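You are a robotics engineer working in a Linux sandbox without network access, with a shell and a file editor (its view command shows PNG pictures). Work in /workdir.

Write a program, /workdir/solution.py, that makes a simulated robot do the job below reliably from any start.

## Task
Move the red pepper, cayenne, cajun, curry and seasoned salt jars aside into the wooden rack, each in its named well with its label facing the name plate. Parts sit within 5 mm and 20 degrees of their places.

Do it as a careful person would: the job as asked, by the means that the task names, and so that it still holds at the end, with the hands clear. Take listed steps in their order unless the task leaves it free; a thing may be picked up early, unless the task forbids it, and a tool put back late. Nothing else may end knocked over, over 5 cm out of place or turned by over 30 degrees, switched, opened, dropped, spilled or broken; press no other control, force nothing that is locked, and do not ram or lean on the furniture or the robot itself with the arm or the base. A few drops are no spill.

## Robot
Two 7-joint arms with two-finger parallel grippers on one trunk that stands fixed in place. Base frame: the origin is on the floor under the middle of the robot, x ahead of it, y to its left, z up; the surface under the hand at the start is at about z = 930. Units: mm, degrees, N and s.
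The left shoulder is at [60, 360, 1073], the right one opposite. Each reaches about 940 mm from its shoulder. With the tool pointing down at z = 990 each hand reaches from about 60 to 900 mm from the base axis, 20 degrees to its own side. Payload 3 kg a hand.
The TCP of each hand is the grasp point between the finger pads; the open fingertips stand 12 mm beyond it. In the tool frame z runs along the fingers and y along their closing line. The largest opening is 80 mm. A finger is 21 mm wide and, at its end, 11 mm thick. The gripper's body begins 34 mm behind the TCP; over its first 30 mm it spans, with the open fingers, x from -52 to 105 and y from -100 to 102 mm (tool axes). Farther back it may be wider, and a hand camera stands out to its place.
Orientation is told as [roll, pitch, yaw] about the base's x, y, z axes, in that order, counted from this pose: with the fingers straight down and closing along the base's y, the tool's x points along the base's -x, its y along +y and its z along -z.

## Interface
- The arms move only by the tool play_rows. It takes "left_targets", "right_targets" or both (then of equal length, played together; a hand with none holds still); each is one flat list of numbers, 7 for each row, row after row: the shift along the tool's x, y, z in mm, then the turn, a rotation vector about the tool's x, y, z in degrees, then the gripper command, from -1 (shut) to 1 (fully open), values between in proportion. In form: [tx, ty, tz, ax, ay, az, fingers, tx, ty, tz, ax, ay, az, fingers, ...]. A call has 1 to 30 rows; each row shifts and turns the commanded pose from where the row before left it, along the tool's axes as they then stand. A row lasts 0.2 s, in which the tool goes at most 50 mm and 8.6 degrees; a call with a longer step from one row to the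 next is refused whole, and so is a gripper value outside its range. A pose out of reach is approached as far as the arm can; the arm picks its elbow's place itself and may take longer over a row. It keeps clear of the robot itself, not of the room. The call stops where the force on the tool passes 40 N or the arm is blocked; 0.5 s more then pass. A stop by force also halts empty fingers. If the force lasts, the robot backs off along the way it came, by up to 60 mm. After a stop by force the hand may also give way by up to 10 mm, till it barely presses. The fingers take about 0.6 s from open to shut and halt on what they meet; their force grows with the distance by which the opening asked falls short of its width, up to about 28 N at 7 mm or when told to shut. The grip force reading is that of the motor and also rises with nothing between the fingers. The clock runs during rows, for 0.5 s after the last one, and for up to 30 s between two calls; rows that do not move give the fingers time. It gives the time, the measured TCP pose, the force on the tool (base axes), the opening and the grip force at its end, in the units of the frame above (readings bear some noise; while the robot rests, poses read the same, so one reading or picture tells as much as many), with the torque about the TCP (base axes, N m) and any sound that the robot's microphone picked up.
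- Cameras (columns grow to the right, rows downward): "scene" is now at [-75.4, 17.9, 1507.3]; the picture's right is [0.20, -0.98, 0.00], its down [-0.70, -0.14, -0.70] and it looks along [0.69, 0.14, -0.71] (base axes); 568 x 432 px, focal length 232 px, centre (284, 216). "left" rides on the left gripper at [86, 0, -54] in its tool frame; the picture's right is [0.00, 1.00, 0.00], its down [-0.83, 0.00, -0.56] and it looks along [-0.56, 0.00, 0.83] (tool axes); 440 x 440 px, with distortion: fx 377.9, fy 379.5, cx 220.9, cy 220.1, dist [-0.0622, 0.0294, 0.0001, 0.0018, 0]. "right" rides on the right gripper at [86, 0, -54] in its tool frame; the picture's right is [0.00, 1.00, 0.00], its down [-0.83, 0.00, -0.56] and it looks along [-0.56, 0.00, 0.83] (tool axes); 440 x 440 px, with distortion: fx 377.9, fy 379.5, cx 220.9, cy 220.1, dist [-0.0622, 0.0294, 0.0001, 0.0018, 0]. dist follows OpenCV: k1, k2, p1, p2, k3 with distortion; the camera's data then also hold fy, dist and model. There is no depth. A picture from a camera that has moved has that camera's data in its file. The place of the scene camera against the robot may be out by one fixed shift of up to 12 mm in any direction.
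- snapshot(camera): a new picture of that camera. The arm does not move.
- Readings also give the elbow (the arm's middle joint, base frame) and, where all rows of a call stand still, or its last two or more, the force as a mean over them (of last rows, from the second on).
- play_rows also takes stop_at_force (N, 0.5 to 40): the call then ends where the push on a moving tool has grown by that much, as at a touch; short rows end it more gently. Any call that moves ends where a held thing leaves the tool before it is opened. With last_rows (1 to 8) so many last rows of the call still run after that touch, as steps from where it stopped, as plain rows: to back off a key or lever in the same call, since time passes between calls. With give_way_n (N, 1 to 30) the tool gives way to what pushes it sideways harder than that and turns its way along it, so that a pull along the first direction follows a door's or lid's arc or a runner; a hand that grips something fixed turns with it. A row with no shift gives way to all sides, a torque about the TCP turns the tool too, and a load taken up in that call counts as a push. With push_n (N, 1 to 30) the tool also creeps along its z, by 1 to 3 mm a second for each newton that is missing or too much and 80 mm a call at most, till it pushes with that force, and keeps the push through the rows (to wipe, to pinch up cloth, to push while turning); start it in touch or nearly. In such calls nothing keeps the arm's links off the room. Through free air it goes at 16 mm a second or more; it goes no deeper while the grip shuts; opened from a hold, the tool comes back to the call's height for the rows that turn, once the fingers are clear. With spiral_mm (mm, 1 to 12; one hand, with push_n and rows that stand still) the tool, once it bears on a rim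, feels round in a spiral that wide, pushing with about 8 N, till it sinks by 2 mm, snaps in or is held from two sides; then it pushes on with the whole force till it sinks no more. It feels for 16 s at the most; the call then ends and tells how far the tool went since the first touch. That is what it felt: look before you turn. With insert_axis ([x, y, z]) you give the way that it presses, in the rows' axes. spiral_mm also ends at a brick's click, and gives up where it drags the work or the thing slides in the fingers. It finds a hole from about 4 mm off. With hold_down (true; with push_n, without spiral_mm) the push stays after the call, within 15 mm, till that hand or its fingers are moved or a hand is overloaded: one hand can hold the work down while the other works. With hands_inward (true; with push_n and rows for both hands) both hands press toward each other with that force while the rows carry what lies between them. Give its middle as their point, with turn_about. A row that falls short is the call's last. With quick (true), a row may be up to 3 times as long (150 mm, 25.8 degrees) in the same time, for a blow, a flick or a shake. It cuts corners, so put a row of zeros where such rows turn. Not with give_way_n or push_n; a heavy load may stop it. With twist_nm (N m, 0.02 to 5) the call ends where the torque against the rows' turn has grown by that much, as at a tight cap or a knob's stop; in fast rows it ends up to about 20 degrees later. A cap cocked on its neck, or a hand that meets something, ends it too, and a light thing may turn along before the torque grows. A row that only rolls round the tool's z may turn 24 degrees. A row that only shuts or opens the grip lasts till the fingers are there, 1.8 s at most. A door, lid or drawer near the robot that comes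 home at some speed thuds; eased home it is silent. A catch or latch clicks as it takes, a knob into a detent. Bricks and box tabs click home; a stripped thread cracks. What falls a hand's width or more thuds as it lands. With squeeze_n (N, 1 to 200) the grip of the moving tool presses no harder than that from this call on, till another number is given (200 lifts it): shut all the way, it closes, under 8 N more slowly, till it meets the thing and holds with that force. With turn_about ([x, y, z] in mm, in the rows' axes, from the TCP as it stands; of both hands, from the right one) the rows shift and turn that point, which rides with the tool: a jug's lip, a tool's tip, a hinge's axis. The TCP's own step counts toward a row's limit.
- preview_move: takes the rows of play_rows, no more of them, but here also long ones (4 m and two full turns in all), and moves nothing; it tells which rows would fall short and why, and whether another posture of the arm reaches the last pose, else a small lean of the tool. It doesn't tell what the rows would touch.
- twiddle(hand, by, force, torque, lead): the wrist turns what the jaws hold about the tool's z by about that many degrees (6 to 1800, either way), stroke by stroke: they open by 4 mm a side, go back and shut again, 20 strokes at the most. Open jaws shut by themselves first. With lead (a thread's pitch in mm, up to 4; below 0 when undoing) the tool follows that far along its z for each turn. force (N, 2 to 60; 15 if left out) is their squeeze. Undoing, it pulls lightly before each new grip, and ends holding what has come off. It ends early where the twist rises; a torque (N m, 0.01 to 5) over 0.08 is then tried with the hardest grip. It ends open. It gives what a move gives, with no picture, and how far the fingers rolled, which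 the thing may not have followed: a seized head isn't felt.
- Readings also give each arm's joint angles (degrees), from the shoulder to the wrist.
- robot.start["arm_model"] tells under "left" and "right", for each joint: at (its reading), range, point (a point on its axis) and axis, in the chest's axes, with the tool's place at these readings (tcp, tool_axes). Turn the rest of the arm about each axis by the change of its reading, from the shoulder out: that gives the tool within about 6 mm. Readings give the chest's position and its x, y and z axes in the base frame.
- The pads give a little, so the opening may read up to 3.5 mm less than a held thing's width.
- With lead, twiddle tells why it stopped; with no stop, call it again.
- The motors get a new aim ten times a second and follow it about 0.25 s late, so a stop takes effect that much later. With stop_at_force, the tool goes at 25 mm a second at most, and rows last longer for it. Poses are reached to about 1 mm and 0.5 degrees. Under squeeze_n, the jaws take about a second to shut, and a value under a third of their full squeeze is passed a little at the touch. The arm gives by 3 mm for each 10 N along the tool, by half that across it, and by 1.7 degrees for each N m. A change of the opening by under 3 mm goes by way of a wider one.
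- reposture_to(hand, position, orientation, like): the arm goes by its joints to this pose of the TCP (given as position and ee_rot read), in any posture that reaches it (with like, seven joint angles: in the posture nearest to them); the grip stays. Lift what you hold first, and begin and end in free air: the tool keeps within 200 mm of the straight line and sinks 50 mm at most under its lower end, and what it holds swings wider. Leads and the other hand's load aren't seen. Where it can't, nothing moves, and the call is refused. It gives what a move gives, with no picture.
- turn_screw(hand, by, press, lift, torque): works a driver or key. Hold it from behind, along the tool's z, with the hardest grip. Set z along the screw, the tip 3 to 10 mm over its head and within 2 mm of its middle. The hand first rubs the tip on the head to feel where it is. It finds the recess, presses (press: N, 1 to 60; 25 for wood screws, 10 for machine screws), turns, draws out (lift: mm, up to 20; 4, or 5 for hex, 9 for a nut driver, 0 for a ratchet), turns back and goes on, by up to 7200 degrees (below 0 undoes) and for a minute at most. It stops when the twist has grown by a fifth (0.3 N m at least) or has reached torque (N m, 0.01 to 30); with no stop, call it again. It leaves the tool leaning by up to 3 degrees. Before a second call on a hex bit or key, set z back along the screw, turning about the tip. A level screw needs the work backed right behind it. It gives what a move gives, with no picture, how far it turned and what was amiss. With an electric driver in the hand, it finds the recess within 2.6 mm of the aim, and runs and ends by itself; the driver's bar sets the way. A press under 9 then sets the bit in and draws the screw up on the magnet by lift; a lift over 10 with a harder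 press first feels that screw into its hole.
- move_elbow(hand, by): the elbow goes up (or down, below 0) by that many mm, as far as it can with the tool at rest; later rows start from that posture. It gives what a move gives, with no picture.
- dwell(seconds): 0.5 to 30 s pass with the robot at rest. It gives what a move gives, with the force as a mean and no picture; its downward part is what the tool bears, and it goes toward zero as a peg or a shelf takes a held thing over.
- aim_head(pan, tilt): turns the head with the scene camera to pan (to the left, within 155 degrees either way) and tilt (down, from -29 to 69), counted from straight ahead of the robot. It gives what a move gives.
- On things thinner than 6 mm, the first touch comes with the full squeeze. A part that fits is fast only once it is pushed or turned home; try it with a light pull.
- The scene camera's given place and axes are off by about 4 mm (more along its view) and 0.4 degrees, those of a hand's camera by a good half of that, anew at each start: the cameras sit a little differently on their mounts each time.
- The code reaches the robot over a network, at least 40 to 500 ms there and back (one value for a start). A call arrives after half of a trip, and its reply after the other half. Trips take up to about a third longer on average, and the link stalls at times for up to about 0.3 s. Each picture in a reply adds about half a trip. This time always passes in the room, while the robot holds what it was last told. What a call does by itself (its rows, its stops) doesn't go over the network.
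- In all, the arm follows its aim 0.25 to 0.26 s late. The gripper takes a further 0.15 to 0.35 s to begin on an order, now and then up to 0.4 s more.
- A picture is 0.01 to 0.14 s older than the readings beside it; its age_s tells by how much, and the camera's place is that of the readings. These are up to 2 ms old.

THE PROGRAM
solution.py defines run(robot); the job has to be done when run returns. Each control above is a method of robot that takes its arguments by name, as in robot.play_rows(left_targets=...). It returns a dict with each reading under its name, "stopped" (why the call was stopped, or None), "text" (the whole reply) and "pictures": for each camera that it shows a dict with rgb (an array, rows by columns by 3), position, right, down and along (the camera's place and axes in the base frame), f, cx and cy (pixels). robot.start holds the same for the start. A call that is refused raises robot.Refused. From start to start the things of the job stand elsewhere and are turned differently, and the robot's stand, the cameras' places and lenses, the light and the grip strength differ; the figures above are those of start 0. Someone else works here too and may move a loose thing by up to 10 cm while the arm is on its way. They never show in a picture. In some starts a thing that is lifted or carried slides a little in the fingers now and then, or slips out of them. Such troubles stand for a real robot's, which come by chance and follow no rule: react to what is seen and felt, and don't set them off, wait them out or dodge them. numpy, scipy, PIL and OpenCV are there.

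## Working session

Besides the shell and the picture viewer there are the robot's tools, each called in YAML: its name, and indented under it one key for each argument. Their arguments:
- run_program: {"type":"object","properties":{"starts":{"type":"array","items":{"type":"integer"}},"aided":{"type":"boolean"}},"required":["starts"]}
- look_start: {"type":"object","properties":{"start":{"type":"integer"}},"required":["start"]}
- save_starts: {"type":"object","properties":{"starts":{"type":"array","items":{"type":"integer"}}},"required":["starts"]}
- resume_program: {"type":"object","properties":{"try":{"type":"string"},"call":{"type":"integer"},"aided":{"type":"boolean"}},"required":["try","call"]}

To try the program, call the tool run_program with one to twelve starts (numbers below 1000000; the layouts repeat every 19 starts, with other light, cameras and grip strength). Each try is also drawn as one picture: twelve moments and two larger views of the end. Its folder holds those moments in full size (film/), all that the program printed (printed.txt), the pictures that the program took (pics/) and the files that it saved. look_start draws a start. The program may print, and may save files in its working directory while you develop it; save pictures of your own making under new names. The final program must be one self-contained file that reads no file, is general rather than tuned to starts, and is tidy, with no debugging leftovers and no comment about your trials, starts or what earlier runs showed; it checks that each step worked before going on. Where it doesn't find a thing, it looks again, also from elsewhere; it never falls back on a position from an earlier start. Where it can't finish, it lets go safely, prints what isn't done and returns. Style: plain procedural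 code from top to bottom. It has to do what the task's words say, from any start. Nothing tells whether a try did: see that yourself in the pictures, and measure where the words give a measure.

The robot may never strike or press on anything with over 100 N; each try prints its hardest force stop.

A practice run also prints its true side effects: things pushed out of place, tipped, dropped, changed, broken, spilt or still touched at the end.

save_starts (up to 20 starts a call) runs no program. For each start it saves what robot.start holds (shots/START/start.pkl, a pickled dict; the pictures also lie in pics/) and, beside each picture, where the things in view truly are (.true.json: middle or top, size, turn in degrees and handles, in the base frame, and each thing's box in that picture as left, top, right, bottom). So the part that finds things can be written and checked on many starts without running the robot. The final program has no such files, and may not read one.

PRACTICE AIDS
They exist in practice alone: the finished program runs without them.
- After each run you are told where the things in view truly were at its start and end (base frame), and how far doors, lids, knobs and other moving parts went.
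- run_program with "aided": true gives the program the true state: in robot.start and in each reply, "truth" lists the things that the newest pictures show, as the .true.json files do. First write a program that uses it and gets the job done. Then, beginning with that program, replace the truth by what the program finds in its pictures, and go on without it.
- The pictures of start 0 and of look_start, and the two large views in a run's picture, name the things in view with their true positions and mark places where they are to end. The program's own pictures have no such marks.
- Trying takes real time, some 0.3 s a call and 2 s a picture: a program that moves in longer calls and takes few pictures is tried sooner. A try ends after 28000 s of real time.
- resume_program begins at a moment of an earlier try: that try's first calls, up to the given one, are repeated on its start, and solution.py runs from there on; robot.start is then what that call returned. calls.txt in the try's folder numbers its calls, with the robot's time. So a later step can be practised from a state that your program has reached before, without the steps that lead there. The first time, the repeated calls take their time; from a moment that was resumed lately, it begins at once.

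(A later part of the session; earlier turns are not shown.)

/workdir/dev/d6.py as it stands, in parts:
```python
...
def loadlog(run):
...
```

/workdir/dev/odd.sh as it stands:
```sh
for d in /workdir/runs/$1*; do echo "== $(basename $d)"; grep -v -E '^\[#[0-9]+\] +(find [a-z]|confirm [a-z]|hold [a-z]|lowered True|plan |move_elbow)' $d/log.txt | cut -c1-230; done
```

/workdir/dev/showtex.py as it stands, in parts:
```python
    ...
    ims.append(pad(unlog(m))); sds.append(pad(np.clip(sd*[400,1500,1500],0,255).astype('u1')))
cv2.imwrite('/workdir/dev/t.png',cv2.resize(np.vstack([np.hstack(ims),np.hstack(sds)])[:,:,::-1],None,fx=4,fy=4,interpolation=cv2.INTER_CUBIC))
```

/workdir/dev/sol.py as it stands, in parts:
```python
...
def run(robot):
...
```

run_program:
  starts: [50,51,52,53,54,55,56,59]
  aided: true

```text
start 50: the program ran to its end; ended at 597 s after 262 calls; force stops 0; side effects: none; picture: runs/010_start50/film.png
truly, at the start (base frame, mm): wooden spice rack middle [429.0, 283.0, 943.0], turned -101.0 degrees; red pepper jar middle [589.0, 287.0, 982.0], turned -35.0 degrees; cayenne pepper jar middle [625.0, 80.0, 982.0], turned 116.0 degrees; cajun seasoning jar middle [529.0, -108.0, 980.0], turned -154.0 degrees; curry powder jar middle [694.0, -374.0, 985.0], turned 61.0 degrees; seasoned salt jar middle [633.0, -266.0, 965.0], turned 2.0 degrees; red pepper jar lid middle [589.0, 287.0, 1029.0], turned -35.0 degrees; stone ground mustard bottle cap middle [726.0, -190.0, 1086.0], turned -92.0 degrees; cajun seasoning jar lid middle [529.0, -108.0, 1027.0], turned -154.0 degrees; seasoned salt jar cap middle [633.0, -266.0, 998.0], turned 2.0 degrees; dijon mustard bottle cap middle [728.0, -116.0, 1045.0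], turned -89.0 degrees; stone ground mustard bottle middle [726.0, -190.0, 1011.0], turned -92.0 degrees; curry powder jar lid middle [694.0, -374.0, 1036.0], turned 61.0 degrees; cayenne pepper jar lid middle [625.0, 80.0, 1029.0], turned 116.0 degrees; dijon mustard bottle middle [728.0, -116.0, 991.0], turned -89.0 degrees; turmeric jar lid middle [838.0, -221.0, 1042.0], turned -122.0 degrees
truly, at the end (base frame, mm): wooden spice rack middle [429.0, 283.0, 943.0], turned -101.0 degrees; red pepper jar middle [467.0, 435.0, 990.0], turned -103.0 degrees; cayenne pepper jar middle [452.0, 362.0, 990.0], turned -95.0 degrees; cajun seasoning jar middle [441.0, 294.0, 988.0], turned -102.0 degrees; curry powder jar middle [429.0, 223.0, 993.0], turned -98.0 degrees; seasoned salt jar middle [412.0, 141.0, 973.0], turned -100.0 degrees; red pepper jar lid middle [467.0, 435.0, 1037.0], turned -103.0 degrees; cayenne pepper jar lid middle [452.0, 362.0, 1037.0], turned -95.0 degrees; cajun seasoning jar lid middle [441.0, 294.0, 1035.0], turned -102.0 degrees; curry powder jar lid middle [429.0, 223.0, 1044.0], turned -98.0 degrees
truly, parts that move: grinder head turns from 0 (shut) to 360 (open) degrees: -0 at the start, -0 to -0 on the way, -0 at the end
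[#262] calls 262 pictures 91 sim 596.9 cpu 168

start 51: the program ran to its end; ended at 698 s after 278 calls; force stops 0; side effects: none; picture: runs/010_start51/film.png
truly, at the start (base frame, mm): wooden spice rack middle [576.0, 320.0, 943.0], turned 82.0 degrees; red pepper jar middle [765.0, 191.0, 982.0], turned -72.0 degrees; cayenne pepper jar middle [732.0, 39.0, 982.0], turned 176.0 degrees; cajun seasoning jar middle [632.0, 59.0, 980.0], turned 85.0 degrees; curry powder jar middle [760.0, -321.0, 985.0], turned 104.0 degrees; seasoned salt jar middle [681.0, -69.0, 965.0], turned -70.0 degrees; seasoned salt jar cap middle [681.0, -69.0, 998.0], turned -70.0 degrees; curry powder jar lid middle [760.0, -321.0, 1036.0], turned 104.0 degrees; stone ground mustard bottle cap middle [826.0, -140.0, 1086.0], turned -92.0 degrees; cajun seasoning jar lid middle [632.0, 59.0, 1027.0], turned 85.0 degrees; stone ground mustard bottle middle [826.0, -140.0, 1011.0], turned -92.0 degrees; dijon mustard bottle cap middle [828.0, -66.0, 1045.0], turned -89.0 degrees; cayenne pepper jar lid middle [732.0, 39.0, 1029.0], turned 176.0 degrees; red pepper jar lid middle [765.0, 191.0, 1029.0], turned -72.0 degrees; dijon mustard bottle middle [828.0, -66.0, 991.0], turned -89.0 degrees; turmeric jar lid middle [938.0, -171.0, 1042.0], turned -122.0 degrees
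truly, at the end (base frame, mm): wooden spice rack middle [576.0, 320.0, 943.0], turned 82.0 degrees; red pepper jar middle [545.0, 166.0, 990.0], turned 85.0 degrees; cayenne pepper jar middle [553.0, 239.0, 990.0], turned 79.0 degrees; cajun seasoning jar middle [564.0, 309.0, 988.0], turned 81.0 degrees; curry powder jar middle [576.0, 382.0, 993.0], turned 85.0 degrees; seasoned salt jar middle [585.0, 464.0, 973.0], turned 84.0 degrees; curry powder jar lid middle [576.0, 382.0, 1044.0], turned 85.0 degrees; seasoned salt jar cap middle [585.0, 464.0, 1006.0], turned 84.0 degrees; cajun seasoning jar lid middle [564.0, 309.0, 1035.0], turned 81.0 degrees
truly, parts that move: grinder head turns from 0 (shut) to 360 (open) degrees: -0 at the start, -0 to -0 on the way, -0 at the end
[#278] calls 278 pictures 101 sim 697.9 cpu 135

start 52: the program ran to its end; ended at 515 s after 240 calls; force stops 0; side effects: none; picture: runs/010_start52/film.png
truly, at the start (base frame, mm): wooden spice rack middle [500.0, 249.0, 943.0], turned -105.0 degrees; red pepper jar middle [789.0, 35.0, 982.0], turned 152.0 degrees; cayenne pepper jar middle [787.0, 265.0, 982.0], turned -162.0 degrees; cajun seasoning jar middle [781.0, -352.0, 980.0], turned 169.0 degrees; curry powder jar middle [661.0, -5.0, 985.0], turned -23.0 degrees; seasoned salt jar middle [677.0, 153.0, 965.0], turned -63.0 degrees; curry powder jar lid middle [661.0, -5.0, 1036.0], turned -23.0 degrees; seasoned salt jar cap middle [677.0, 153.0, 998.0], turned -63.0 degrees; cayenne pepper jar lid middle [787.0, 265.0, 1029.0], turned -162.0 degrees; red pepper jar lid middle [789.0, 35.0, 1029.0], turned 152.0 degrees; dijon mustard bottle cap middle [878.0, -165.0, 1045.0],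 turned -89.0 degrees; stone ground mustard bottle cap middle [877.0, -240.0, 1086.0], turned -92.0 degrees; white wine vinegar bottle cap middle [941.0, 59.0, 1188.0], turned -85.0 degrees; cajun seasoning jar lid middle [781.0, -352.0, 1027.0], turned 169.0 degrees; dijon mustard bottle middle [878.0, -165.0, 991.0], turned -89.0 degrees; stone ground mustard bottle middle [877.0, -240.0, 1011.0], turned -92.0 degrees
truly, at the end (base frame, mm): wooden spice rack middle [500.0, 249.0, 943.0], turned -105.0 degrees; red pepper jar middle [550.0, 397.0, 990.0], turned -106.0 degrees; cayenne pepper jar middle [530.0, 328.0, 990.0], turned -104.0 degrees; cajun seasoning jar middle [513.0, 258.0, 988.0], turned -106.0 degrees; curry powder jar middle [493.0, 185.0, 993.0], turned -105.0 degrees; seasoned salt jar middle [472.0, 108.0, 973.0], turned -104.0 degrees; red pepper jar lid middle [550.0, 397.0, 1037.0], turned -106.0 degrees; cayenne pepper jar lid middle [530.0, 328.0, 1037.0], turned -104.0 degrees; cajun seasoning jar lid middle [513.0, 258.0, 1035.0], turned -106.0 degrees
[#240] calls 240 pictures 88 sim 515.2 cpu 111

start 53: the program ran to its end; ended at 678 s after 309 calls; force stops 0; side effects: none; picture: runs/010_start53/film.png
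truly, at the start (base frame, mm): wooden spice rack middle [455.0, 279.0, 943.0], turned -113.0 degrees; red pepper jar middle [543.0, -41.0, 982.0], turned 101.0 degrees; cayenne pepper jar middle [540.0, 37.0, 982.0], turned 12.0 degrees; cajun seasoning jar middle [790.0, -373.0, 980.0], turned -152.0 degrees; curry powder jar middle [702.0, -357.0, 985.0], turned 79.0 degrees; seasoned salt jar middle [725.0, -10.0, 965.0], turned -86.0 degrees; red pepper jar lid middle [543.0, -41.0, 1029.0], turned 101.0 degrees; cayenne pepper jar lid middle [540.0, 37.0, 1029.0], turned 12.0 degrees; stone ground mustard bottle cap middle [776.0, -240.0, 1086.0], turned -92.0 degrees; dijon mustard bottle cap middle [778.0, -166.0, 1045.0], turned -89.0 degrees; seasoned salt jar cap middle [725.0, -10.0, 998.0], turned -86.0 degrees; curry powder jar lid middle [702.0, -357.0, 1036.0], turned 79.0 degrees; stone ground mustard bottle middle [776.0, -240.0, 1011.0], turned -92.0 degrees; dijon mustard bottle middle [778.0, -166.0, 991.0], turned -89.0 degrees; balsamic vinegar bottle cap middle [836.0, -5.0, 1187.0], turned -93.0 degrees; balsamic vinegar bottle middle [836.0, -5.0, 1062.0], turned -93.0 degrees
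truly, at the end (base frame, mm): wooden spice rack middle [455.0, 279.0, 943.0], turned -113.0 degrees; red pepper jar middle [525.0, 418.0, 990.0], turned -117.0 degrees; cayenne pepper jar middle [498.0, 354.0, 990.0], turned -113.0 degrees; cajun seasoning jar middle [469.0, 285.0, 988.0], turned -112.0 degrees; curry powder jar middle [441.0, 220.0, 993.0], turned -114.0 degrees; seasoned salt jar middle [408.0, 143.0, 973.0], turned -114.0 degrees; red pepper jar lid middle [525.0, 418.0, 1037.0], turned -117.0 degrees; cayenne pepper jar lid middle [498.0, 354.0, 1037.0], turned -113.0 degrees; cajun seasoning jar lid middle [469.0, 285.0, 1035.0], turned -112.0 degrees; curry powder jar lid middle [441.0, 220.0, 1044.0], turned -114.0 degrees
truly, parts that move: grinder head turns from 0 (shut) to 360 (open) degrees: -0 at the start, -0 to -0 on the way, -0 at the end
[#309] calls 309 pictures 103 sim 678.0 cpu 133

start 54: the program ran to its end; ended at 2473 s after 1208 calls; force stops 0; side effects: cayenne pepper/cap is still touched; picture: runs/010_start54/film.png
truly, at the start (base frame, mm): wooden spice rack middle [525.0, 197.0, 943.0], turned -73.0 degrees; red pepper jar middle [834.0, 133.0, 982.0], turned -93.0 degrees; cayenne pepper jar middle [740.0, 202.0, 982.0], turned -57.0 degrees; cajun seasoning jar middle [783.0, -156.0, 980.0], turned -42.0 degrees; curry powder jar middle [754.0, -252.0, 985.0], turned -154.0 degrees; seasoned salt jar middle [711.0, -46.0, 965.0], turned -165.0 degrees; curry powder jar lid middle [754.0, -252.0, 1036.0], turned -154.0 degrees; seasoned salt jar cap middle [711.0, -46.0, 998.0], turned -165.0 degrees; cajun seasoning jar lid middle [783.0, -156.0, 1027.0], turned -42.0 degrees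; dijon mustard bottle cap middle [878.0, -166.0, 1045.0], turned -89.0 degrees; cayenne pepper jar lid middle [740.0, 202.0, 1029.0], turned -57.0 degrees; stone ground mustard bottle middle [876.0, -240.0, 1011.0], turned -92.0 degrees; dijon mustard bottle middle [878.0, -166.0, 991.0], turned -89.0 degrees; balsamic vinegar bottle cap middle [936.0, -5.0, 1187.0], turned -93.0 degrees; balsamic vinegar bottle middle [936.0, -5.0, 1062.0], turned -93.0 degrees; red pepper jar lid middle [834.0, 133.0, 1029.0], turned -93.0 degrees
truly, at the end (base frame, mm): wooden spice rack middle [525.0, 197.0, 943.0], turned -73.0 degrees; red pepper jar middle [487.0, 348.0, 990.0], turned -73.0 degrees; cayenne pepper jar middle [485.0, -93.0, 1020.0], turned -92.0 degrees; cajun seasoning jar middle [531.0, 212.0, 988.0], turned -72.0 degrees; curry powder jar middle [754.0, -252.0, 985.0], turned -154.0 degrees; seasoned salt jar middle [579.0, 62.0, 973.0], turned -74.0 degrees; cayenne pepper jar lid middle [485.0, -94.0, 1067.0], turned -92.0 degrees; seasoned salt jar cap middle [579.0, 62.0, 1006.0], turned -74.0 degrees; cajun seasoning jar lid middle [531.0, 212.0, 1035.0], turned -72.0 degrees; red pepper jar lid middle [487.0, 348.0, 1037.0], turned -73.0 degrees
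truly, parts that move: grinder head turns from 0 (shut) to 360 (open) degrees: -0 at the start, -0 to -0 on the way, -0 at the end
[#1208] calls 1208 pictures 215 sim 2473.2 cpu 253

start 55: the program ran to its end; ended at 718 s after 354 calls; force stops 0; side effects: none; picture: runs/010_start55/film.png
truly, at the start (base frame, mm): wooden spice rack middle [522.0, 369.0, 943.0], turned 79.0 degrees; red pepper jar middle [555.0, 12.0, 982.0], turned 49.0 degrees; cayenne pepper jar middle [681.0, -75.0, 982.0], turned 107.0 degrees; cajun seasoning jar middle [539.0, 99.0, 980.0], turned -145.0 degrees; curry powder jar middle [760.0, -57.0, 985.0], turned -150.0 degrees; seasoned salt jar middle [653.0, -209.0, 965.0], turned -45.0 degrees; red pepper jar lid middle [555.0, 12.0, 1029.0], turned 49.0 degrees; cajun seasoning jar lid middle [539.0, 99.0, 1027.0], turned -145.0 degrees; cayenne pepper jar lid middle [681.0, -75.0, 1029.0], turned 107.0 degrees; curry powder jar lid middle [760.0, -57.0, 1036.0], turned -150.0 degrees; seasoned salt jar cap middle [653.0, -209.0, 998.0], turned -45.0 degrees; dijon mustard bottle cap middle [778.0, -166.0, 1045.0], turned -89.0 degrees; stone ground mustard bottle cap middle [776.0, -240.0, 1086.0], turned -92.0 degrees; balsamic vinegar bottle middle [836.0, -5.0, 1062.0], turned -93.0 degrees; dijon mustard bottle middle [778.0, -166.0, 991.0], turned -89.0 degrees; stone ground mustard bottle middle [776.0, -240.0, 1011.0], turned -92.0 degrees
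truly, at the end (base frame, mm): wooden spice rack middle [522.0, 369.0, 943.0], turned 79.0 degrees; red pepper jar middle [484.0, 217.0, 990.0], turned 78.0 degrees; cayenne pepper jar middle [496.0, 288.0, 990.0], turned 80.0 degrees; cajun seasoning jar middle [510.0, 359.0, 988.0], turned 79.0 degrees; curry powder jar middle [524.0, 432.0, 993.0], turned 80.0 degrees; seasoned salt jar middle [541.0, 514.0, 973.0], turned 83.0 degrees; curry powder jar lid middle [524.0, 432.0, 1044.0], turned 80.0 degrees; seasoned salt jar cap middle [541.0, 514.0, 1006.0], turned 83.0 degrees; cajun seasoning jar lid middle [510.0, 359.0, 1035.0], turned 79.0 degrees; cayenne pepper jar lid middle [496.0, 288.0, 1037.0], turned 80.0 degrees
truly, parts that move: grinder head turns from 0 (shut) to 360 (open) degrees: -0 at the start, -0 to -0 on the way, -0 at the end
[#354] calls 354 pictures 120 sim 718.4 cpu 191

start 56: the program ran to its end; ended at 2435 s after 892 calls; force stops 0; side effects: none; picture: runs/010_start56/film.png
truly, at the start (base frame, mm): wooden spice rack middle [445.0, 359.0, 943.0], turned -81.0 degrees; red pepper jar middle [651.0, -105.0, 982.0], turned 56.0 degrees; cayenne pepper jar middle [576.0, 242.0, 982.0], turned -173.0 degrees; cajun seasoning jar middle [518.0, -103.0, 980.0], turned 60.0 degrees; curry powder jar middle [746.0, -365.0, 985.0], turned 70.0 degrees; seasoned salt jar middle [535.0, -210.0, 965.0], turned 169.0 degrees; cajun seasoning jar lid middle [518.0, -103.0, 1027.0], turned 60.0 degrees; seasoned salt jar cap middle [535.0, -210.0, 998.0], turned 169.0 degrees; red pepper jar lid middle [651.0, -105.0, 1029.0], turned 56.0 degrees; cayenne pepper jar lid middle [576.0, 242.0, 1029.0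], turned -173.0 degrees; dijon mustard bottle cap middle [728.0, -165.0, 1045.0], turned -89.0 degrees; stone ground mustard bottle cap middle [727.0, -240.0, 1086.0], turned -92.0 degrees; balsamic vinegar bottle cap middle [786.0, -4.0, 1187.0], turned -93.0 degrees; dijon mustard bottle middle [728.0, -165.0, 991.0], turned -89.0 degrees; stone ground mustard bottle middle [727.0, -240.0, 1011.0], turned -92.0 degrees; white wine vinegar bottle cap middle [791.0, 59.0, 1188.0], turned -85.0 degrees
truly, at the end (base frame, mm): wooden spice rack middle [444.0, 359.0, 943.0], turned -81.0 degrees; cajun seasoning jar middle [451.0, 371.0, 988.0], turned -88.0 degrees; curry powder jar middle [461.0, 283.0, 992.0], turned -82.0 degrees; seasoned salt jar middle [477.0, 217.0, 973.0], turned -82.0 degrees; cajun seasoning jar lid middle [451.0, 371.0, 1035.0], turned -88.0 degrees; curry powder jar lid middle [463.0, 247.0, 1028.0], turned -82.0 degrees
truly, parts that move: grinder head turns from 0 (shut) to 360 (open) degrees: -0 at the start, -0 to -0 on the way, -0 at the end
[#892] calls 892 pictures 261 sim 2434.8 cpu 648

start 59: the program ran to its end; ended at 2133 s after 662 calls; force stops 0; side effects: none; picture: runs/010_start59/film.png
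truly, at the start (base frame, mm): wooden spice rack middle [681.0, 400.0, 943.0], turned 77.0 degrees; red pepper jar middle [824.0, 19.0, 982.0], turned 7.0 degrees; cayenne pepper jar middle [597.0, 131.0, 982.0], turned 177.0 degrees; cajun seasoning jar middle [693.0, 51.0, 980.0], turned -162.0 degrees; curry powder jar middle [805.0, 148.0, 985.0], turned 26.0 degrees; seasoned salt jar middle [453.0, 59.0, 965.0], turned 131.0 degrees; seasoned salt jar cap middle [453.0, 59.0, 998.0], turned 131.0 degrees; cayenne pepper jar lid middle [597.0, 131.0, 1029.0], turned 177.0 degrees; cajun seasoning jar lid middle [693.0, 51.0, 1027.0], turned -162.0 degrees; red pepper jar lid middle [824.0, 19.0, 1029.0], turned 7.0 degrees; dijon mustard bottle cap middle [828.0, -65.0, 1045.0], turned -89.0 degrees; stone ground mustard bottle cap middle [827.0, -140.0, 1086.0], turned -92.0 degrees; curry powder jar lid middle [805.0, 148.0, 1036.0], turned 26.0 degrees; dijon mustard bottle middle [828.0, -65.0, 991.0], turned -89.0 degrees; stone ground mustard bottle middle [827.0, -140.0, 1011.0], turned -92.0 degrees
truly, at the end (base frame, mm): wooden spice rack middle [681.0, 400.0, 943.0], turned 77.0 degrees; red pepper jar middle [824.0, 19.0, 982.0], turned 7.0 degrees; cayenne pepper jar middle [651.0, 321.0, 990.0], turned 76.0 degrees; cajun seasoning jar middle [667.0, 390.0, 988.0], turned 77.0 degrees; curry powder jar middle [685.0, 457.0, 993.0], turned 74.0 degrees; seasoned salt jar middle [703.0, 543.0, 973.0], turned 77.0 degrees; curry powder jar lid middle [685.0, 457.0, 1044.0], turned 74.0 degrees; cajun seasoning jar lid middle [667.0, 390.0, 1035.0], turned 77.0 degrees; seasoned salt jar cap middle [703.0, 543.0, 1006.0], turned 77.0 degrees
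truly, parts that move: grinder head turns from 0 (shut) to 360 (open) degrees: -0 at the start, -0 to -0 on the way, -0 at the end
[#662] calls 662 pictures 195 sim 2132.7 cpu 469
```

```bash
cd /workdir && for s in 50 51 52 53 55; do bash dev/odd.sh 010_start$s; done; for s in 54 56 59; do bash dev/odd.sh 010_start$s | head -42; done
```

```text
== 010_start50
[#97] hold ODD red pepper CHANGED from [ 0.9  0.5  0.2  0.1 -0.2 -0.1] to [ 1.2 -0.3  0.5 -0.6 -0.5  2.5]
[#122] hold ODD cayenne CHANGED from [ 2.6 -0.4  0.   0.3 -0.  -0.1] to [ 3.6  2.  -0.9  1.2 -0.3 -5.7]
[#129] lowered ODD False [ 0.8 -0.2 10.8]
[#131] hold ODD cayenne [ 2.4  1.4 -0.2  0.   0.1 -5.7]
[#138] confirm ODD cayenne True 1.16 [ 1.3  0.2  0.  -0.  -0.  -5.7]
[#154] hold ODD cajun CHANGED from [ 0.6 -0.5  0.8 -0.  -0.2  0.3] to [ 0.4 -2.1  0.3 -1.2 -0.1  1.6]
[#164] confirm ODD cajun False 0.16 [-0.  -1.7  0.   0.  -0.   1.3]
[#175] find ODD curry 1 1.29 lead 0.32 [  62.1   41.  -146.2  -12.5   19.5   -2.9] 3s [ 756.1 -333.   783.8]
[#177] find ODD curry 2 1.29 lead 0.32 [  60.9   40.1 -143.5  -12.4   19.2   -2.9] 4s [ 754.9 -333.9  786.5]
[#184] confirm ODD curry True 0.89 [ 1.   1.   0.   0.   0.  -0.7]
[#194] hold ODD curry CHANGED from [-2.7 -0.7  0.3 -0.1  0.3 -0.1] to [-2.9 -0.9 -0.3 -0.4  0.7 -3. ]
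[#225] hold ODD seasoned salt CHANGED from [-1.   0.2  0.2 -0.   0.1 -1.2] to [-0.5  0.2 -0.7  0.  -0.4 -0.5]
[#228] hold ODD seasoned salt CHANGED from [-0.9 -0.4  0.1  0.  -0.1 -0.5] to [-0.5  1.1  0.5  0.6 -0.2  0.5]
[#253] find ODD curry 1 0.98 lead 0.19 [  61.8   -3.2 -123.1   16.6   21.8    3.6] 4s [490.8 219.8 814.9]
[#262] All five jars are in their wells.
[#262] END [ 1.1 -0.7  0.   2. ] [ 2.4  1.6  0.  -6. ] [-0.4 -1.   0.   1. ] [-2.1 -0.7  0.  -3. ] [-1.2 -1.2  0.  -1. ]
[#262] calls 262 pictures 91 sim 596.9 cpu 168
== 010_start51
[#96] hold ODD red pepper CHANGED from [ 1.3  0.2 -0.2 -0.3  0.  -1. ] to [-1.5  0.3 -0.  -0.3  1.  -3.5]
[#122] hold ODD cayenne CHANGED from [ 0.9  1.9  0.7 -0.2 -0.2  0.3] to [ 1.6 -0.2  0.9 -0.7 -0.3  3.1]
[#145] hold ODD cajun CHANGED from [ 0.3  0.4  0.4  0.  -0.  -0.7] to [ 0.4  0.7  1.1 -0.1  0.   0.6]
[#168]    play_rows  stopped in row 8 (right hand): the held thing left the tool; the commanded pose is now the measured one []
[#168] curry: the curry jar is no longer in the fingers
[#181] confirm ODD curry False 0.74 [-1.1  0.9  0.   0.   0.  -0.8]
[#181] curry: the curry jar is not where it was
[#192] confirm ODD curry True 0.77 [-1.   0.4  0.   0.   0.  -0.3]
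[#194] confirm ODD curry True 0.89 [-1.5  0.8  0.   0.   0.  -0.3]
[#196] confirm ODD curry True 0.91 [-1.   0.4  0.   0.   0.  -0.3]
[#209] confirm ODD curry False 0.70 [-1.   0.2  0.   0.  -0.  -0.8]
[#220] confirm ODD curry True 1.26 [ 0.1 -2.3  0.   0.   0.  -3.8]
[#222] confirm ODD curry True 1.29 [-0.5 -2.4  0.   0.   0.  -3.8]
[#248] hold ODD seasoned salt CHANGED from [ 0.1 -0.7 -0.1 -0.   0.  -0.4] to [-0.1 -1.  -0.3  0.3 -0.1 -0.5]
[#251] hold ODD seasoned salt CHANGED from [ 1.7  1.2 -0.1 -0.3  0.2 -1. ] to [-0.1 -0.3 -0.9 -0.4  0.4 -2.5]
[#263] find ODD red pepper 1 1.52 lead 0.41 [-6.1 -0.2 -8.  -0.  -0.  -0.4] 2s [538.9 165.8 930. ]
[#266] find ODD red pepper 2 1.25 lead 0.04 [-0.8  0.4  0.  -0.  -0.  -1.6] 3s [544.2 166.4 938. ]
[#278] All five jars are in their wells.
[#278] END [-0.1  0.8  0.  -3. ] [ 1.9 -0.9  0.   3. ] [0.9 0.4 0.  1. ] [-1.1 -1.3  0.  -3. ] [ 1.6 -0.1  0.  -2. ]
[#278] calls 278 pictures 101 sim 697.9 cpu 135
== 010_start52
[#95] hold ODD red pepper CHANGED from [ 1.3  1.5  0.   0.1 -0.2  0.9] to [ 0.8  0.2 -0.3  0.1 -0.2  1.1]
[#119] hold ODD cayenne CHANGED from [ 0.4  0.4  0.4 -0.1  0.3 -0.7] to [ 0.2  0.2  0.2  0.1  0.2 -0.2]
[#141] hold ODD cajun CHANGED from [ 1.1 -0.   0.7  0.   0.   0.3] to [0.3 0.1 1.2 0.  0.  1.7]
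[#145] hold ODD cajun CHANGED from [ 0.2 -1.1  1.1  0.   0.2  1.1] to [ 0.4 -0.4  1.   0.3  0.1 -0. ]
[#163] confirm ODD curry True 0.89 [-0.   0.2  0.   0.   0.  -0.3]
[#165] confirm ODD curry True 0.93 [ 0.   0.3  0.   0.   0.  -0.3]
[#169] hold ODD curry CHANGED from [ 0.9 -0.3  0.5  0.   0.4 -0.3] to [ 1.9  3.5 -1.   1.4  0.  -0.7]
[#175] confirm ODD curry True 0.83 [ 1.9  3.7  0.  -0.  -0.  -0.7]
[#190]    play_rows  stopped in row 8 (left hand): the held thing left the tool; the commanded pose is now the measured one []
[#190] seasoned salt: the seasoned salt jar is no longer in the fingers
[#240] All five jars are in their wells.
[#240] END [-0.4  0.2  0.   1. ] [ 0.9 -0.3  0.  -1. ] [-0.7  0.1  0.   1. ] [0.6 3.6 0.  0. ] [-0.1 -0.6  0.  -1. ]
[#240] calls 240 pictures 88 sim 515.2 cpu 111
== 010_start53
[#78] find ODD cajun 18 0.93 lead 0.14 [-1.3 -1.3  0.   0.   0.   0.6] 4s [ 788.7 -374.3  930. ]
[#95] hold ODD red pepper CHANGED from [0.9 1.2 0.3 0.1 0.1 0.9] to [ 0.4  0.8 -0.6 -0.1  0.2  3.9]
[#104] confirm ODD red pepper True 1.12 [-0.3  0.   0.   0.   0.   4.2]
[#119] hold ODD cayenne CHANGED from [-2.3  2.   0.4  0.2  0.3 -0.7] to [-4.2 -3.2  0.8 -2.5  1.2 -3.5]
[#126] lowered ODD False [-0.5 -0.3 13.3]
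[#128] hold ODD cayenne [-3.2 -1.3  1.  -0.1  0.3 -3.2]
[#134] lowered ODD False [-0.8 -0.3 12.8]
[#136] hold ODD cayenne [-3.7 -1.4  1.5 -0.1  0.3 -3.2]
[#141] lowered ODD False [ 0.5  0.5 17.5]
[#143] hold ODD cayenne CHANGED from [-3.8 -1.7  0.8 -0.1  0.3 -3.2] to [-4.5 -4.1  1.1 -1.6  0.7 -3.7]
[#148] lowered ODD False [ 0.3 -1.6 11.7]
[#150] hold ODD cayenne [-3.8 -0.9  1.4  0.1  0.8 -3.8]
[#153] lowered ODD False [ 0.1 -0.  16.9]
[#155] hold ODD cayenne CHANGED from [-3.9 -0.8  0.9  0.1  0.8 -3.8] to [-4.7 -3.7  1.7 -1.8  1.2 -3.2]
[#158] lowered ODD False [ 0.2 -0.6 16. ]
[#159] cayenne: the cayenne jar does not go down
[#161] hold ODD cayenne [-4.  -8.   0.8 -5.3  1.8 -3.1]
[#186] hold ODD cayenne CHANGED from [-0.4 -0.3  0.   0.   0.   0.2] to [-0.4 -0.4  0.7 -0.6 -0.   0.9]
[#188] hold ODD cayenne CHANGED from [-0.4  0.1  1.9 -0.2 -0.4  0.4] to [-2.  -3.1  2.6 -2.7  0.8 -0.3]
[#195] confirm ODD cayenne True 0.79 [-0.6 -0.1  0.   0.   0.  -0.3]
[#210] hold ODD cajun CHANGED from [ 0.6 -0.7  0.6  0.1  0.   0.5] to [ 0.5 -0.8  0.7  0.2 -0.2 -0.2]
[#215] hold ODD cajun CHANGED from [-0.4 -1.6  1.1  0.1  0.4 -0.8] to [-0.3 -1.1  1.4  0.2  0.4 -0.1]
[#240] hold ODD curry CHANGED from [ 0.4 -1.2  0.5  0.2 -0.   3.6] to [ 0.4 -0.1  0.3  0.3 -0.   2. ]
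[#262]    play_rows  stopped in row 8 (right hand): the held thing left the tool; the commanded pose is now the measured one []
[#262] seasoned salt: the seasoned salt jar is no longer in the fingers
[#278] hold ODD seasoned salt CHANGED from [-0.7 -0.7 -0.4 -0.  -0.   0. ] to [-0.8 -0.7 -0.4 -0.2  0.2  1. ]
[#280] hold ODD seasoned salt CHANGED from [ 0.1 -0.5  0.1 -0.2  0.2  1.1] to [-0.1 -0.6 -0.3 -0.2  0.4  1.3]
[#295] find ODD red pepper 1 1.40 lead 0.38 [ 5.2 -2.2 -8.   0.   0.   0.3] 2s [530.2 415.8 930. ]
[#297] find ODD red pepper 2 1.22 lead 0.09 [-0.5 -1.   0.  -0.   0.   0.3] 3s [524.5 417.  938. ]
[#309] All five jars are in their wells.
[#309] END [-0.3  0.9  0.   4. ] [-1.4 -1.4  0.   0. ] [-0.6  1.3  0.  -1. ] [-0.7  0.1  0.   1. ] [-0.5 -0.3  0.   1. ]
[#309] calls 309 pictures 103 sim 678.0 cpu 133
== 010_start55
[#94] hold ODD red pepper CHANGED from [-0.   0.2  0.2 -0.3  0.1  1. ] to [-0.8  0.7  0.2 -0.1  0.4  1.5]
[#145] hold ODD cajun CHANGED from [-0.3 -1.8 -0.1 -0.1  0.2 -0. ] to [-0.  -0.3  0.1  0.1  0.2 -0.7]
[#209] hold ODD curry CHANGED from [-1.  -1.4 -0.2 -0.1  0.1 -0.9] to [-1.5 -1.9 -1.3 -0.4  0.5  0.5]
[#232] hold ODD seasoned salt CHANGED from [ 1.1 -0.1  0.6  0.   0.  -0.7] to [ 0.4 -0.4 -0.1 -0.2  0.5 -0.8]
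[#233]    play_rows  stopped in row 9 (right hand): the held thing left the tool; the commanded pose is now the measured one []
[#233] seasoned salt: the seasoned salt jar is no longer in the fingers
[#256] hold ODD seasoned salt CHANGED from [ 0.5 -0.7 -0.4 -0.  -0.  -0.5] to [ 0.5 -0.7 -0.4  0.5 -0.1 -0.3]
[#261] hold ODD seasoned salt CHANGED from [-0.   0.2  0.2 -0.4 -0.1 -0.6] to [ 1.3  1.2  0.3 -0.2 -0.3  0.2]
[#264] lowered ODD False [ 1.4 -0.8 10.1]
[#270] lowered ODD False [ 1.6 -0.8 10.5]
[#278] lowered ODD False [-0.8  0.3 12.5]
[#286] lowered ODD False [ 0.3 -0.8 11.6]
[#294] lowered ODD False [ 0.1 -0.8  9.6]
[#296] hold ODD seasoned salt CHANGED from [ 1.5  1.   0.4 -0.2 -0.3  0.1] to [ 1.3  0.8 -0.1 -0.3 -0.2  0.5]
[#302] lowered ODD False [ 0.  -0.1 12.6]
[#303] seasoned salt: the seasoned salt jar does not go down
[#306] hold ODD seasoned salt CHANGED from [-1.8 -2.3 -0.1  0.3  0.1  1.1] to [-0.7 -1.1 -0.9  0.9 -0.5  0.7]
[#329] hold ODD seasoned salt CHANGED from [-1.3 -1.8  0.1  0.2 -0.1  0.3] to [-0.7 -2.5 -0.6  0.2 -0.1 -3.2]
[#354] All five jars are in their wells.
[#354] END [-1.1  0.7  0.   1. ] [ 0.6  0.4  0.  -1. ] [0.4 0.  0.  0. ] [ 0.1 -2.3  0.  -1. ] [-0.8 -1.8  0.  -4. ]
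[#354] calls 354 pictures 120 sim 718.4 cpu 191
== 010_start54
[#92] hold ODD red pepper CHANGED from [-0.7  0.2 -0.3 -0.   0.1 -1.4] to [ 0.7  0.8 -0.6  0.3 -0.8 -0.4]
[#96] hold ODD red pepper CHANGED from [-0.3  0.1 -0.1 -0.1 -0.1 -0. ] to [ 0.1  0.4  0.6  0.2 -0.4 -0.9]
[#118] hold ODD cayenne CHANGED from [-0.4  0.8  0.4 -0.   0.   0.5] to [ 0.3 -0.   1.1 -0.7 -0.5  0.5]
[#120] hold ODD cayenne CHANGED from [-0.8  1.2  1.6  0.   0.   0.3] to [ 1.3 -4.1  2.6 -3.4 -1.3  0.7]
[#126] lowered ODD False [-0.1  0.3 17.5]
[#128] hold ODD cayenne [ 1.8 -6.2  1.5 -4.8 -1.6  0.7]
[#134] lowered ODD False [ 1.5 -2.1 13.4]
[#136] hold ODD cayenne CHANGED from [ 2.  -5.8  1.7 -4.8 -1.7  1.1] to [ 3.3 -9.4  2.9 -7.3 -2.6  1.2]
[#142] lowered ODD False [-0.4 -0.4 18. ]
[#144] hold ODD cayenne CHANGED from [ 3.4 -9.6  1.9 -7.3 -2.5  0.9] to [ 2.1 -6.1  2.6 -5.6 -1.9  0.3]
[#150] lowered ODD False [-1. -1. 19.]
[#152] hold ODD cayenne CHANGED from [ 3.1 -5.   3.4 -4.6 -2.7  0. ] to [ 3.9 -7.2  3.9 -5.9 -3.2  0.5]
[#157] lowered ODD False [ 0.  -0.5 20. ]
[#159] hold ODD cayenne CHANGED from [ 3.5 -8.3  3.9 -7.1 -3.2  0.5] to [  5.5 -13.3   4.7 -10.6  -4.6   0.7]
[#162] lowered ODD False [ 0.2  0.6 18.9]
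[#163] cayenne: the cayenne jar does not go down
[#165] hold ODD cayenne CHANGED from [  0.1 -13.6   3.7 -10.5  -0.1   1. ] to [ -0.1 -10.2   4.2  -8.3  -0.1   1.8]
[#170] lowered ODD False [0.8 0.1 7.1]
[#172] hold ODD cayenne [ 0.1 -8.7  4.5 -7.6 -0.2  2.2]
[#178] lowered ODD False [1.  0.7 7.1]
[#180] hold ODD cayenne [  0.1 -10.2   4.2  -8.8  -0.2   2.3]
[#186] lowered ODD False [-1.  -0.6  7. ]
[#188] hold ODD cayenne [  1.5 -10.4   4.8  -8.7  -1.4   2.3]
[#194] lowered ODD False [ 0.6 -0.8  6.9]
[#196] hold ODD cayenne [ -0.1 -10.2   4.3  -8.8  -0.4   2.3]
[#202] lowered ODD False [ 0.1 -0.4  7.2]
[#204] hold ODD cayenne [  0.2 -10.2   4.9  -8.8  -0.4   2.3]
[#207] lowered ODD False [-0.5 -0.4  7. ]
[#208] cayenne: the cayenne jar does not go down
[#210] hold ODD cayenne CHANGED from [  0.3 -10.7   4.2  -8.9  -0.4   2.3] to [ 0.1 -7.7  3.9 -7.2 -0.3  1.4]
[#216] lowered ODD False [-0.5 -0.4  6.6]
[#218] hold ODD cayenne [ 0.2 -5.8  4.4 -5.8 -0.3  1.4]
[#224] lowered ODD False [-0.7 -0.5  6.8]
[#226] hold ODD cayenne [ 0.6 -5.7  3.8 -5.8 -0.4  1.4]
[#231] lowered ODD False [ 0.1 -0.2  6.4]
[#233] hold ODD cayenne [ 1.5 -5.9  4.4 -6.2 -1.3  0.9]
[#239] lowered ODD False [0.3 0.8 6.3]
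[#241] hold ODD cayenne [ 0.1 -6.2  4.7 -6.2 -0.1  0.9]
[#246] lowered ODD False [ 0.5 -0.2  6.3]
[#248] hold ODD cayenne [ 1.4 -6.4  4.8 -6.2 -1.3  0.9]
[#254] lowered ODD False [ 1.3 -0.5  6.3]
== 010_start56
[#91] hold ODD red pepper CHANGED from [-0.6 -0.1  0.1 -0.1 -0.   0.9] to [-0.3 -0.   0.6  0.1 -0.9 -1.4]
[#94] hold ODD red pepper CHANGED from [ 1.5  1.1  1.   0.2 -0.2 -1.4] to [ 0.2 -1.1  0.9 -0.6  0.2  0.6]
[#118] hold ODD cayenne CHANGED from [-0.4  0.   0.   0.   0.   0.5] to [-1.6 -0.1  0.6 -0.1  1.   0.3]
[#120] hold ODD cayenne CHANGED from [ 1.1 -0.5  0.6 -0.3 -0.   0.5] to [ 2.1 -6.3  1.9 -4.2 -0.6  3.5]
[#124] lowered ODD False [-0.1 -0.  17.6]
[#126] hold ODD cayenne CHANGED from [ 1.8 -7.7  1.7 -5.1 -0.6  2.9] to [ 1.3 -2.5  2.6 -2.5 -0.4  2.8]
[#131] lowered ODD False [0.5 0.1 3.1]
[#133] hold ODD cayenne [ 1.   1.   3.9  0.5 -0.1  2.8]
[#139] lowered ODD False [0.5 0.7 3.1]
[#141] hold ODD cayenne CHANGED from [ 0.5  0.8  3.1  0.5 -0.1  2.8] to [0.2 2.9 2.9 1.7 0.  3.6]
[#145] lowered ODD False [ 0.6 -0.6 15.6]
[#147] hold ODD cayenne CHANGED from [ 0.6  1.2  2.2 -0.1 -0.4  4.1] to [ 0.7 -0.9  2.7 -1.3 -0.5  3. ]
[#152] lowered ODD False [ 0.4 -1.1 15.7]
[#154] hold ODD cayenne CHANGED from [ 1.3 -0.6  3.2 -1.3 -0.6  3. ] to [ 2.2 -9.4  4.1 -6.9 -1.   3.4]
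[#159] lowered ODD False [ 0.3 -0.1 17.6]
[#160] cayenne: the cayenne jar does not go down
[#162] hold ODD cayenne CHANGED from [10.5 -0.2  1.8 -0.6 -7.2  2.8] to [ 5.6  0.1  2.6 -0.5 -5.   2. ]
[#169] lowered ODD False [ 0.4 -0.7  4.8]
[#171] hold ODD cayenne [ 7.5  1.4  2.6  0.4 -6.5  2.2]
[#177] lowered ODD False [ 0.3 -0.2  4.9]
[#179] hold ODD cayenne [ 6.2  1.   2.8  0.4 -5.3  2.2]
[#185] lowered ODD False [ 0.1 -0.6  4.9]
[#187] hold ODD cayenne CHANGED from [ 5.7 -0.4  3.3 -0.8 -5.2  2.2] to [ 3.4 -0.3  3.4 -0.8 -4.1  1.5]
[#190] lowered ODD False [ 0.2 -0.2  4.9]
[#192] hold ODD cayenne [ 4.9  1.2  3.4  0.4 -5.1  1.5]
[#198] lowered ODD False [-0.   0.3  5. ]
[#200] hold ODD cayenne [ 4.9  1.1  3.1  0.4 -5.1  1.5]
[#206] lowered ODD False [-0.2 -0.4  5.1]
[#207] cayenne: the cayenne jar does not go down
[#209] hold ODD cayenne CHANGED from [ 3.1  0.1  3.6 -0.6 -3.7  2. ] to [-1.   0.2  3.4 -0.5 -0.9  1.7]
[#216] lowered ODD False [0.  0.5 3.3]
[#218] hold ODD cayenne CHANGED from [-2.   0.5  3.3 -0.1  0.   1.2] to [-2.1  0.5  2.8 -0.1  0.4  2.3]
[#238] hold ODD cayenne CHANGED from [1.  1.7 0.2 0.2 0.  1.9] to [ 1.2  0.3  1.  -0.5 -0.1  3.4]
[#263] hold ODD cajun CHANGED from [1.3 1.2 0.3 0.2 0.3 0.3] to [ 0.3 -1.5  0.3 -0.5  0.6  1.9]
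[#273] confirm ODD cajun True 0.92 [0.5 0.3 0.  0.  0.  1.6]
[#281] confirm ODD curry True 0.94 [ 0.6  0.9  0.  -0.   0.   1.1]
[#283] confirm ODD curry True 0.93 [ 0.7  0.6  0.  -0.   0.   1.1]
[#285] confirm ODD curry True 0.92 [ 0.7  0.7  0.  -0.   0.   1.1]
[#290] hold ODD curry CHANGED from [ 0.5  1.1 -0.3  0.1 -0.1  1. ] to [ 2.2 62.3 -1.5 31.9 -1.3  5.1]
[#294] TRUTH moved curry powder jar [409.0, -24.0, 1005.0] -> [414.0, 21.0, 954.0] tilt 90
[#297] confirm ODD curry False -0.45 [  2.3  32.5 -24.   64.4 -72.2 -64. ]
== 010_start59
[#78] find ODD red pepper 18 1.17 lead 0.07 [0.1 0.7 0.  0.  0.  0.7] 5s [824.1  19.7 930. ]
[#100] hold ODD cayenne CHANGED from [ 1.6 -1.4  0.9 -0.   0.6 -0.9] to [ 1.9  0.7 -0.   0.3  0.6  1. ]
[#122]    play_rows  stopped in row 8 (left hand): the held thing left the tool; the commanded pose is now the measured one []
[#122] cajun: the cajun jar is no longer in the fingers
[#142] hold ODD cajun CHANGED from [ 0.3 -1.7  0.4  0.4  0.3 -2.1] to [ 1.2  1.1  0.6  0.8  0.2 -0.2]
[#166] hold ODD curry CHANGED from [-1.2  2.  -0.6  0.5  0.4  1.9] to [ 0.7  4.3 -0.7  1.4 -0.5  3.2]
[#192] hold ODD seasoned salt CHANGED from [ 1.4 -0.9  0.5 -0.  -0.  -0.2] to [ 1.5 -0.8  0.3  0.3 -0.3  1.6]
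[#204] find ODD red pepper 1 1.20 lead 0.01 [ -0.2   0.3   0.   -0.    0.  -19.8] 2s [823.8  19.3 930. ]
[#215] red pepper: the right hand met something on its way
[#225] find ODD red pepper 1 1.19 lead 0.00 [  0.4   0.6   0.   -0.   -0.  -38.1] 2s [824.4  19.6 930. ]
[#237] red pepper: the right hand met something on its way
[#247] find ODD red pepper 1 1.21 lead 0.00 [  0.3   0.6   0.   -0.   -0.  -38. ] 2s [824.3  19.6 930. ]
[#259] red pepper: the right hand met something on its way
[#270] find ODD red pepper 1 1.20 lead 0.00 [  0.4   0.5   0.   -0.   -0.  -38.2] 2s [824.4  19.5 930. ]
[#282] red pepper: the right hand met something on its way
[#292] find ODD red pepper 1 1.21 lead 0.02 [ -0.1   0.3   0.   -0.   -0.  -19.6] 2s [823.9  19.3 930. ]
[#304] red pepper: the right hand met something on its way
[#314] find ODD red pepper 1 1.20 lead 0.01 [  0.   -0.1   0.   -0.   -0.  -19.9] 1s [824.   18.9 930. ]
[#326] red pepper: the right hand met something on its way
[#335] find ODD red pepper 1 1.14 lead 0.03 [ 0.7  1.1  0.   0.  -0.   0.7] 2s [824.7  20.1 930. ]
[#351] find ODD red pepper 1 1.20 lead 0.00 [ -0.1   0.1   0.    0.   -0.  -20.2] 1s [823.9  19.1 930. ]
[#362] find ODD red pepper 1 1.21 lead 0.01 [  0.2   0.6   0.    0.    0.  -38. ] 2s [824.2  19.6 930. ]
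[#375] red pepper: the right hand met something on its way
[#385] find ODD red pepper 1 1.21 lead 0.01 [ -0.2   0.6   0.    0.    0.  -19.9] 2s [823.8  19.6 930. ]
[#397] red pepper: the right hand met something on its way
[#407] find ODD red pepper 1 1.20 lead 0.00 [ -0.1   0.1   0.    0.    0.  -20. ] 2s [823.9  19.1 930. ]
[#419] red pepper: the right hand met something on its way
[#429] find ODD red pepper 1 1.21 lead 0.00 [  0.1   0.1   0.   -0.    0.  -19.8] 1s [824.1  19.1 930. ]
[#441] red pepper: the right hand met something on its way
[#451] find ODD red pepper 1 1.19 lead 0.01 [ -0.2   0.2   0.   -0.    0.  -20.1] 2s [823.8  19.2 930. ]
[#463] red pepper: the right hand met something on its way
[#473] find ODD red pepper 1 1.20 lead 0.01 [ -0.3   0.2   0.   -0.    0.  -19.9] 2s [823.7  19.2 930. ]
[#485] red pepper: the right hand met something on its way
[#494] find ODD red pepper 1 1.15 lead 0.04 [ 0.9  0.8  0.  -0.   0.   1.1] 1s [824.9  19.8 930. ]
[#509] find ODD red pepper 1 1.20 lead 0.01 [ -0.1   0.    0.   -0.    0.  -20. ] 1s [823.9  19.  930. ]
[#520] find ODD red pepper 1 1.19 lead 0.00 [  0.2   0.1   0.   -0.    0.  -20.1] 2s [824.2  19.1 930. ]
[#532] red pepper: the right hand met something on its way
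[#542] find ODD red pepper 1 1.20 lead 0.00 [  0.4   0.8   0.   -0.   -0.  -38. ] 1s [824.4  19.8 930. ]
[#554] red pepper: the right hand met something on its way
[#564] find ODD red pepper 1 1.21 lead 0.02 [ -0.2   0.    0.    0.   -0.  -19.8] 2s [823.8  19.  930. ]
[#576] red pepper: the right hand met something on its way
```

```bash
cd /workdir/dev && export OMP_NUM_THREADS=1 OPENBLAS_NUM_THREADS=1; cat > mont.py <<'E'
from d6 import *
ims=[]
for a in sys.argv[1:]:
    if 'start' in a: run=a; V,L=loadlog(run); continue
    v=min(V,key=lambda v:abs(v['n']-int(a)))
    im=v['rgb'][:,:,::-1].copy(); cv2.putText(im,f"{run[-2:]} #{v['n']} {v['why'][-1]}",(4,16),0,.55,(0,255,255),1); ims.append(im)
c=min(4,len(ims))
while len(ims)%c: ims.append(ims[0]*0)
cv2.imwrite('/workdir/dev/t.png',np.vstack([np.hstack(ims[k:k+c]) for k in range(0,len(ims),c)]))
E
python3 mont.py 010_start54 116 118 120 010_start50 164 175 253 010_start51 181 263 010_start56 287 290 010_start59 204 214; grep -n -A14 '#204\]' ../runs/010_start59/log.txt | head -30; cat e4.py; python3 e4.py 010_start59 209 216
```

```text
72:[#204] find ODD red pepper 1 1.20 lead 0.01 [ -0.2   0.3   0.   -0.    0.  -19.8] 2s [823.8  19.3 930. ]
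73-[#206] find red pepper 2 1.24 lead 0.27 [ 0.2  0.6  0.  -0.   0.   0.3] 3s 
74-[#209] find red pepper 2 1.43 lead 0.62 [ 0.3  0.6  0.  -0.   0.   0.3] 2s 
75-[#209] plan red pepper 4.2 right [ 824.3   19.6 1028.9   60.    36. ] [515. -60. 930.]
76-[#214] confirm red pepper True 1.40 [-0.   0.6  0.  -0.   0.   0.3]
77-[#215] red pepper: the right hand met something on its way
78-[#217] plan red pepper 4.3 right [ 824.    19.6 1028.9   60.    36. ] [515. -60. 930.]
79-[#221] find rack 1 1.29 lead 1.00 [-0.8  1.5  0.   0.   0.   0.1] 0s 
80-[#224]    move_elbow 106.23118383257975 head pan, tilt: [19.5, 40.9] []
81-[#225] find ODD red pepper 1 1.19 lead 0.00 [  0.4   0.6   0.   -0.   -0.  -38.1] 2s [824.4  19.6 930. ]
82-[#227] find red pepper 2 1.26 lead 0.27 [ 0.4  0.7  0.  -0.   0.   0.3] 3s 
83-[#229]    move_elbow 56.62484360855706 head pan, tilt: [19.5, 40.9] []
84-[#231] find red pepper 2 1.45 lead 0.62 [ 0.4  0.7  0.  -0.   0.   0.5] 2s 
85-[#231] plan red pepper 4.2 right [ 824.4   19.7 1028.9   60.    36. ] [515. -60. 930.]
86-[#236] confirm red pepper True 1.41 [-0.1  0.5  0.  -0.   0.   0.5]
from d6 import *
L=pickle.load(open(f'/workdir/runs/{sys.argv[1]}/log.pkl','rb'))
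w=dict(shoulder={k:np.array([60,360*v,1073.]) for k,v in SIDE.items()},arms={k:{} for k in SIDE})
np.set_printoptions(precision=1)
for n,key,kw,r in L['calls']:
    note(w,r)
    if not int(sys.argv[2])<=n<=int(sys.argv[3]): continue
    for h in SIDE:
        if h+'_position' in r and (kw.get('hand',h)==h) and (key!='play_rows' or not kw or w['arms'][h]['pose'][2]<1280):
            a=w['arms'][h]; W,E,sl=posture(w,h,a['pose'])
            print(n,key[:5],h[0],r['time'],a['pose'],'op',a['opening'],'F',r[h+'_wrist_force'],'q',np.round(r[h+'_joint angles']).astype(int),'dE',(a['elbow']-E).round().astype(int),int(sl),kw)
if len(sys.argv)>4: print([r['text'] for n,k,kw,r in L['calls'] if n==int(sys.argv[4])][0])Traceback (most recent call last):
  File "/workdir/dev/e4.py", line 6, in <module>
    note(w,r)
    ~~~~^^^^^
  File "/workdir/dev/sol.py", line 856, in note
    offset = world["cameras"][hand]["errors"][6:] if world["cameras"] else np.zeros(3)
                                                     ~~~~~^^^^^^^^^^^
KeyError: 'cameras'
```

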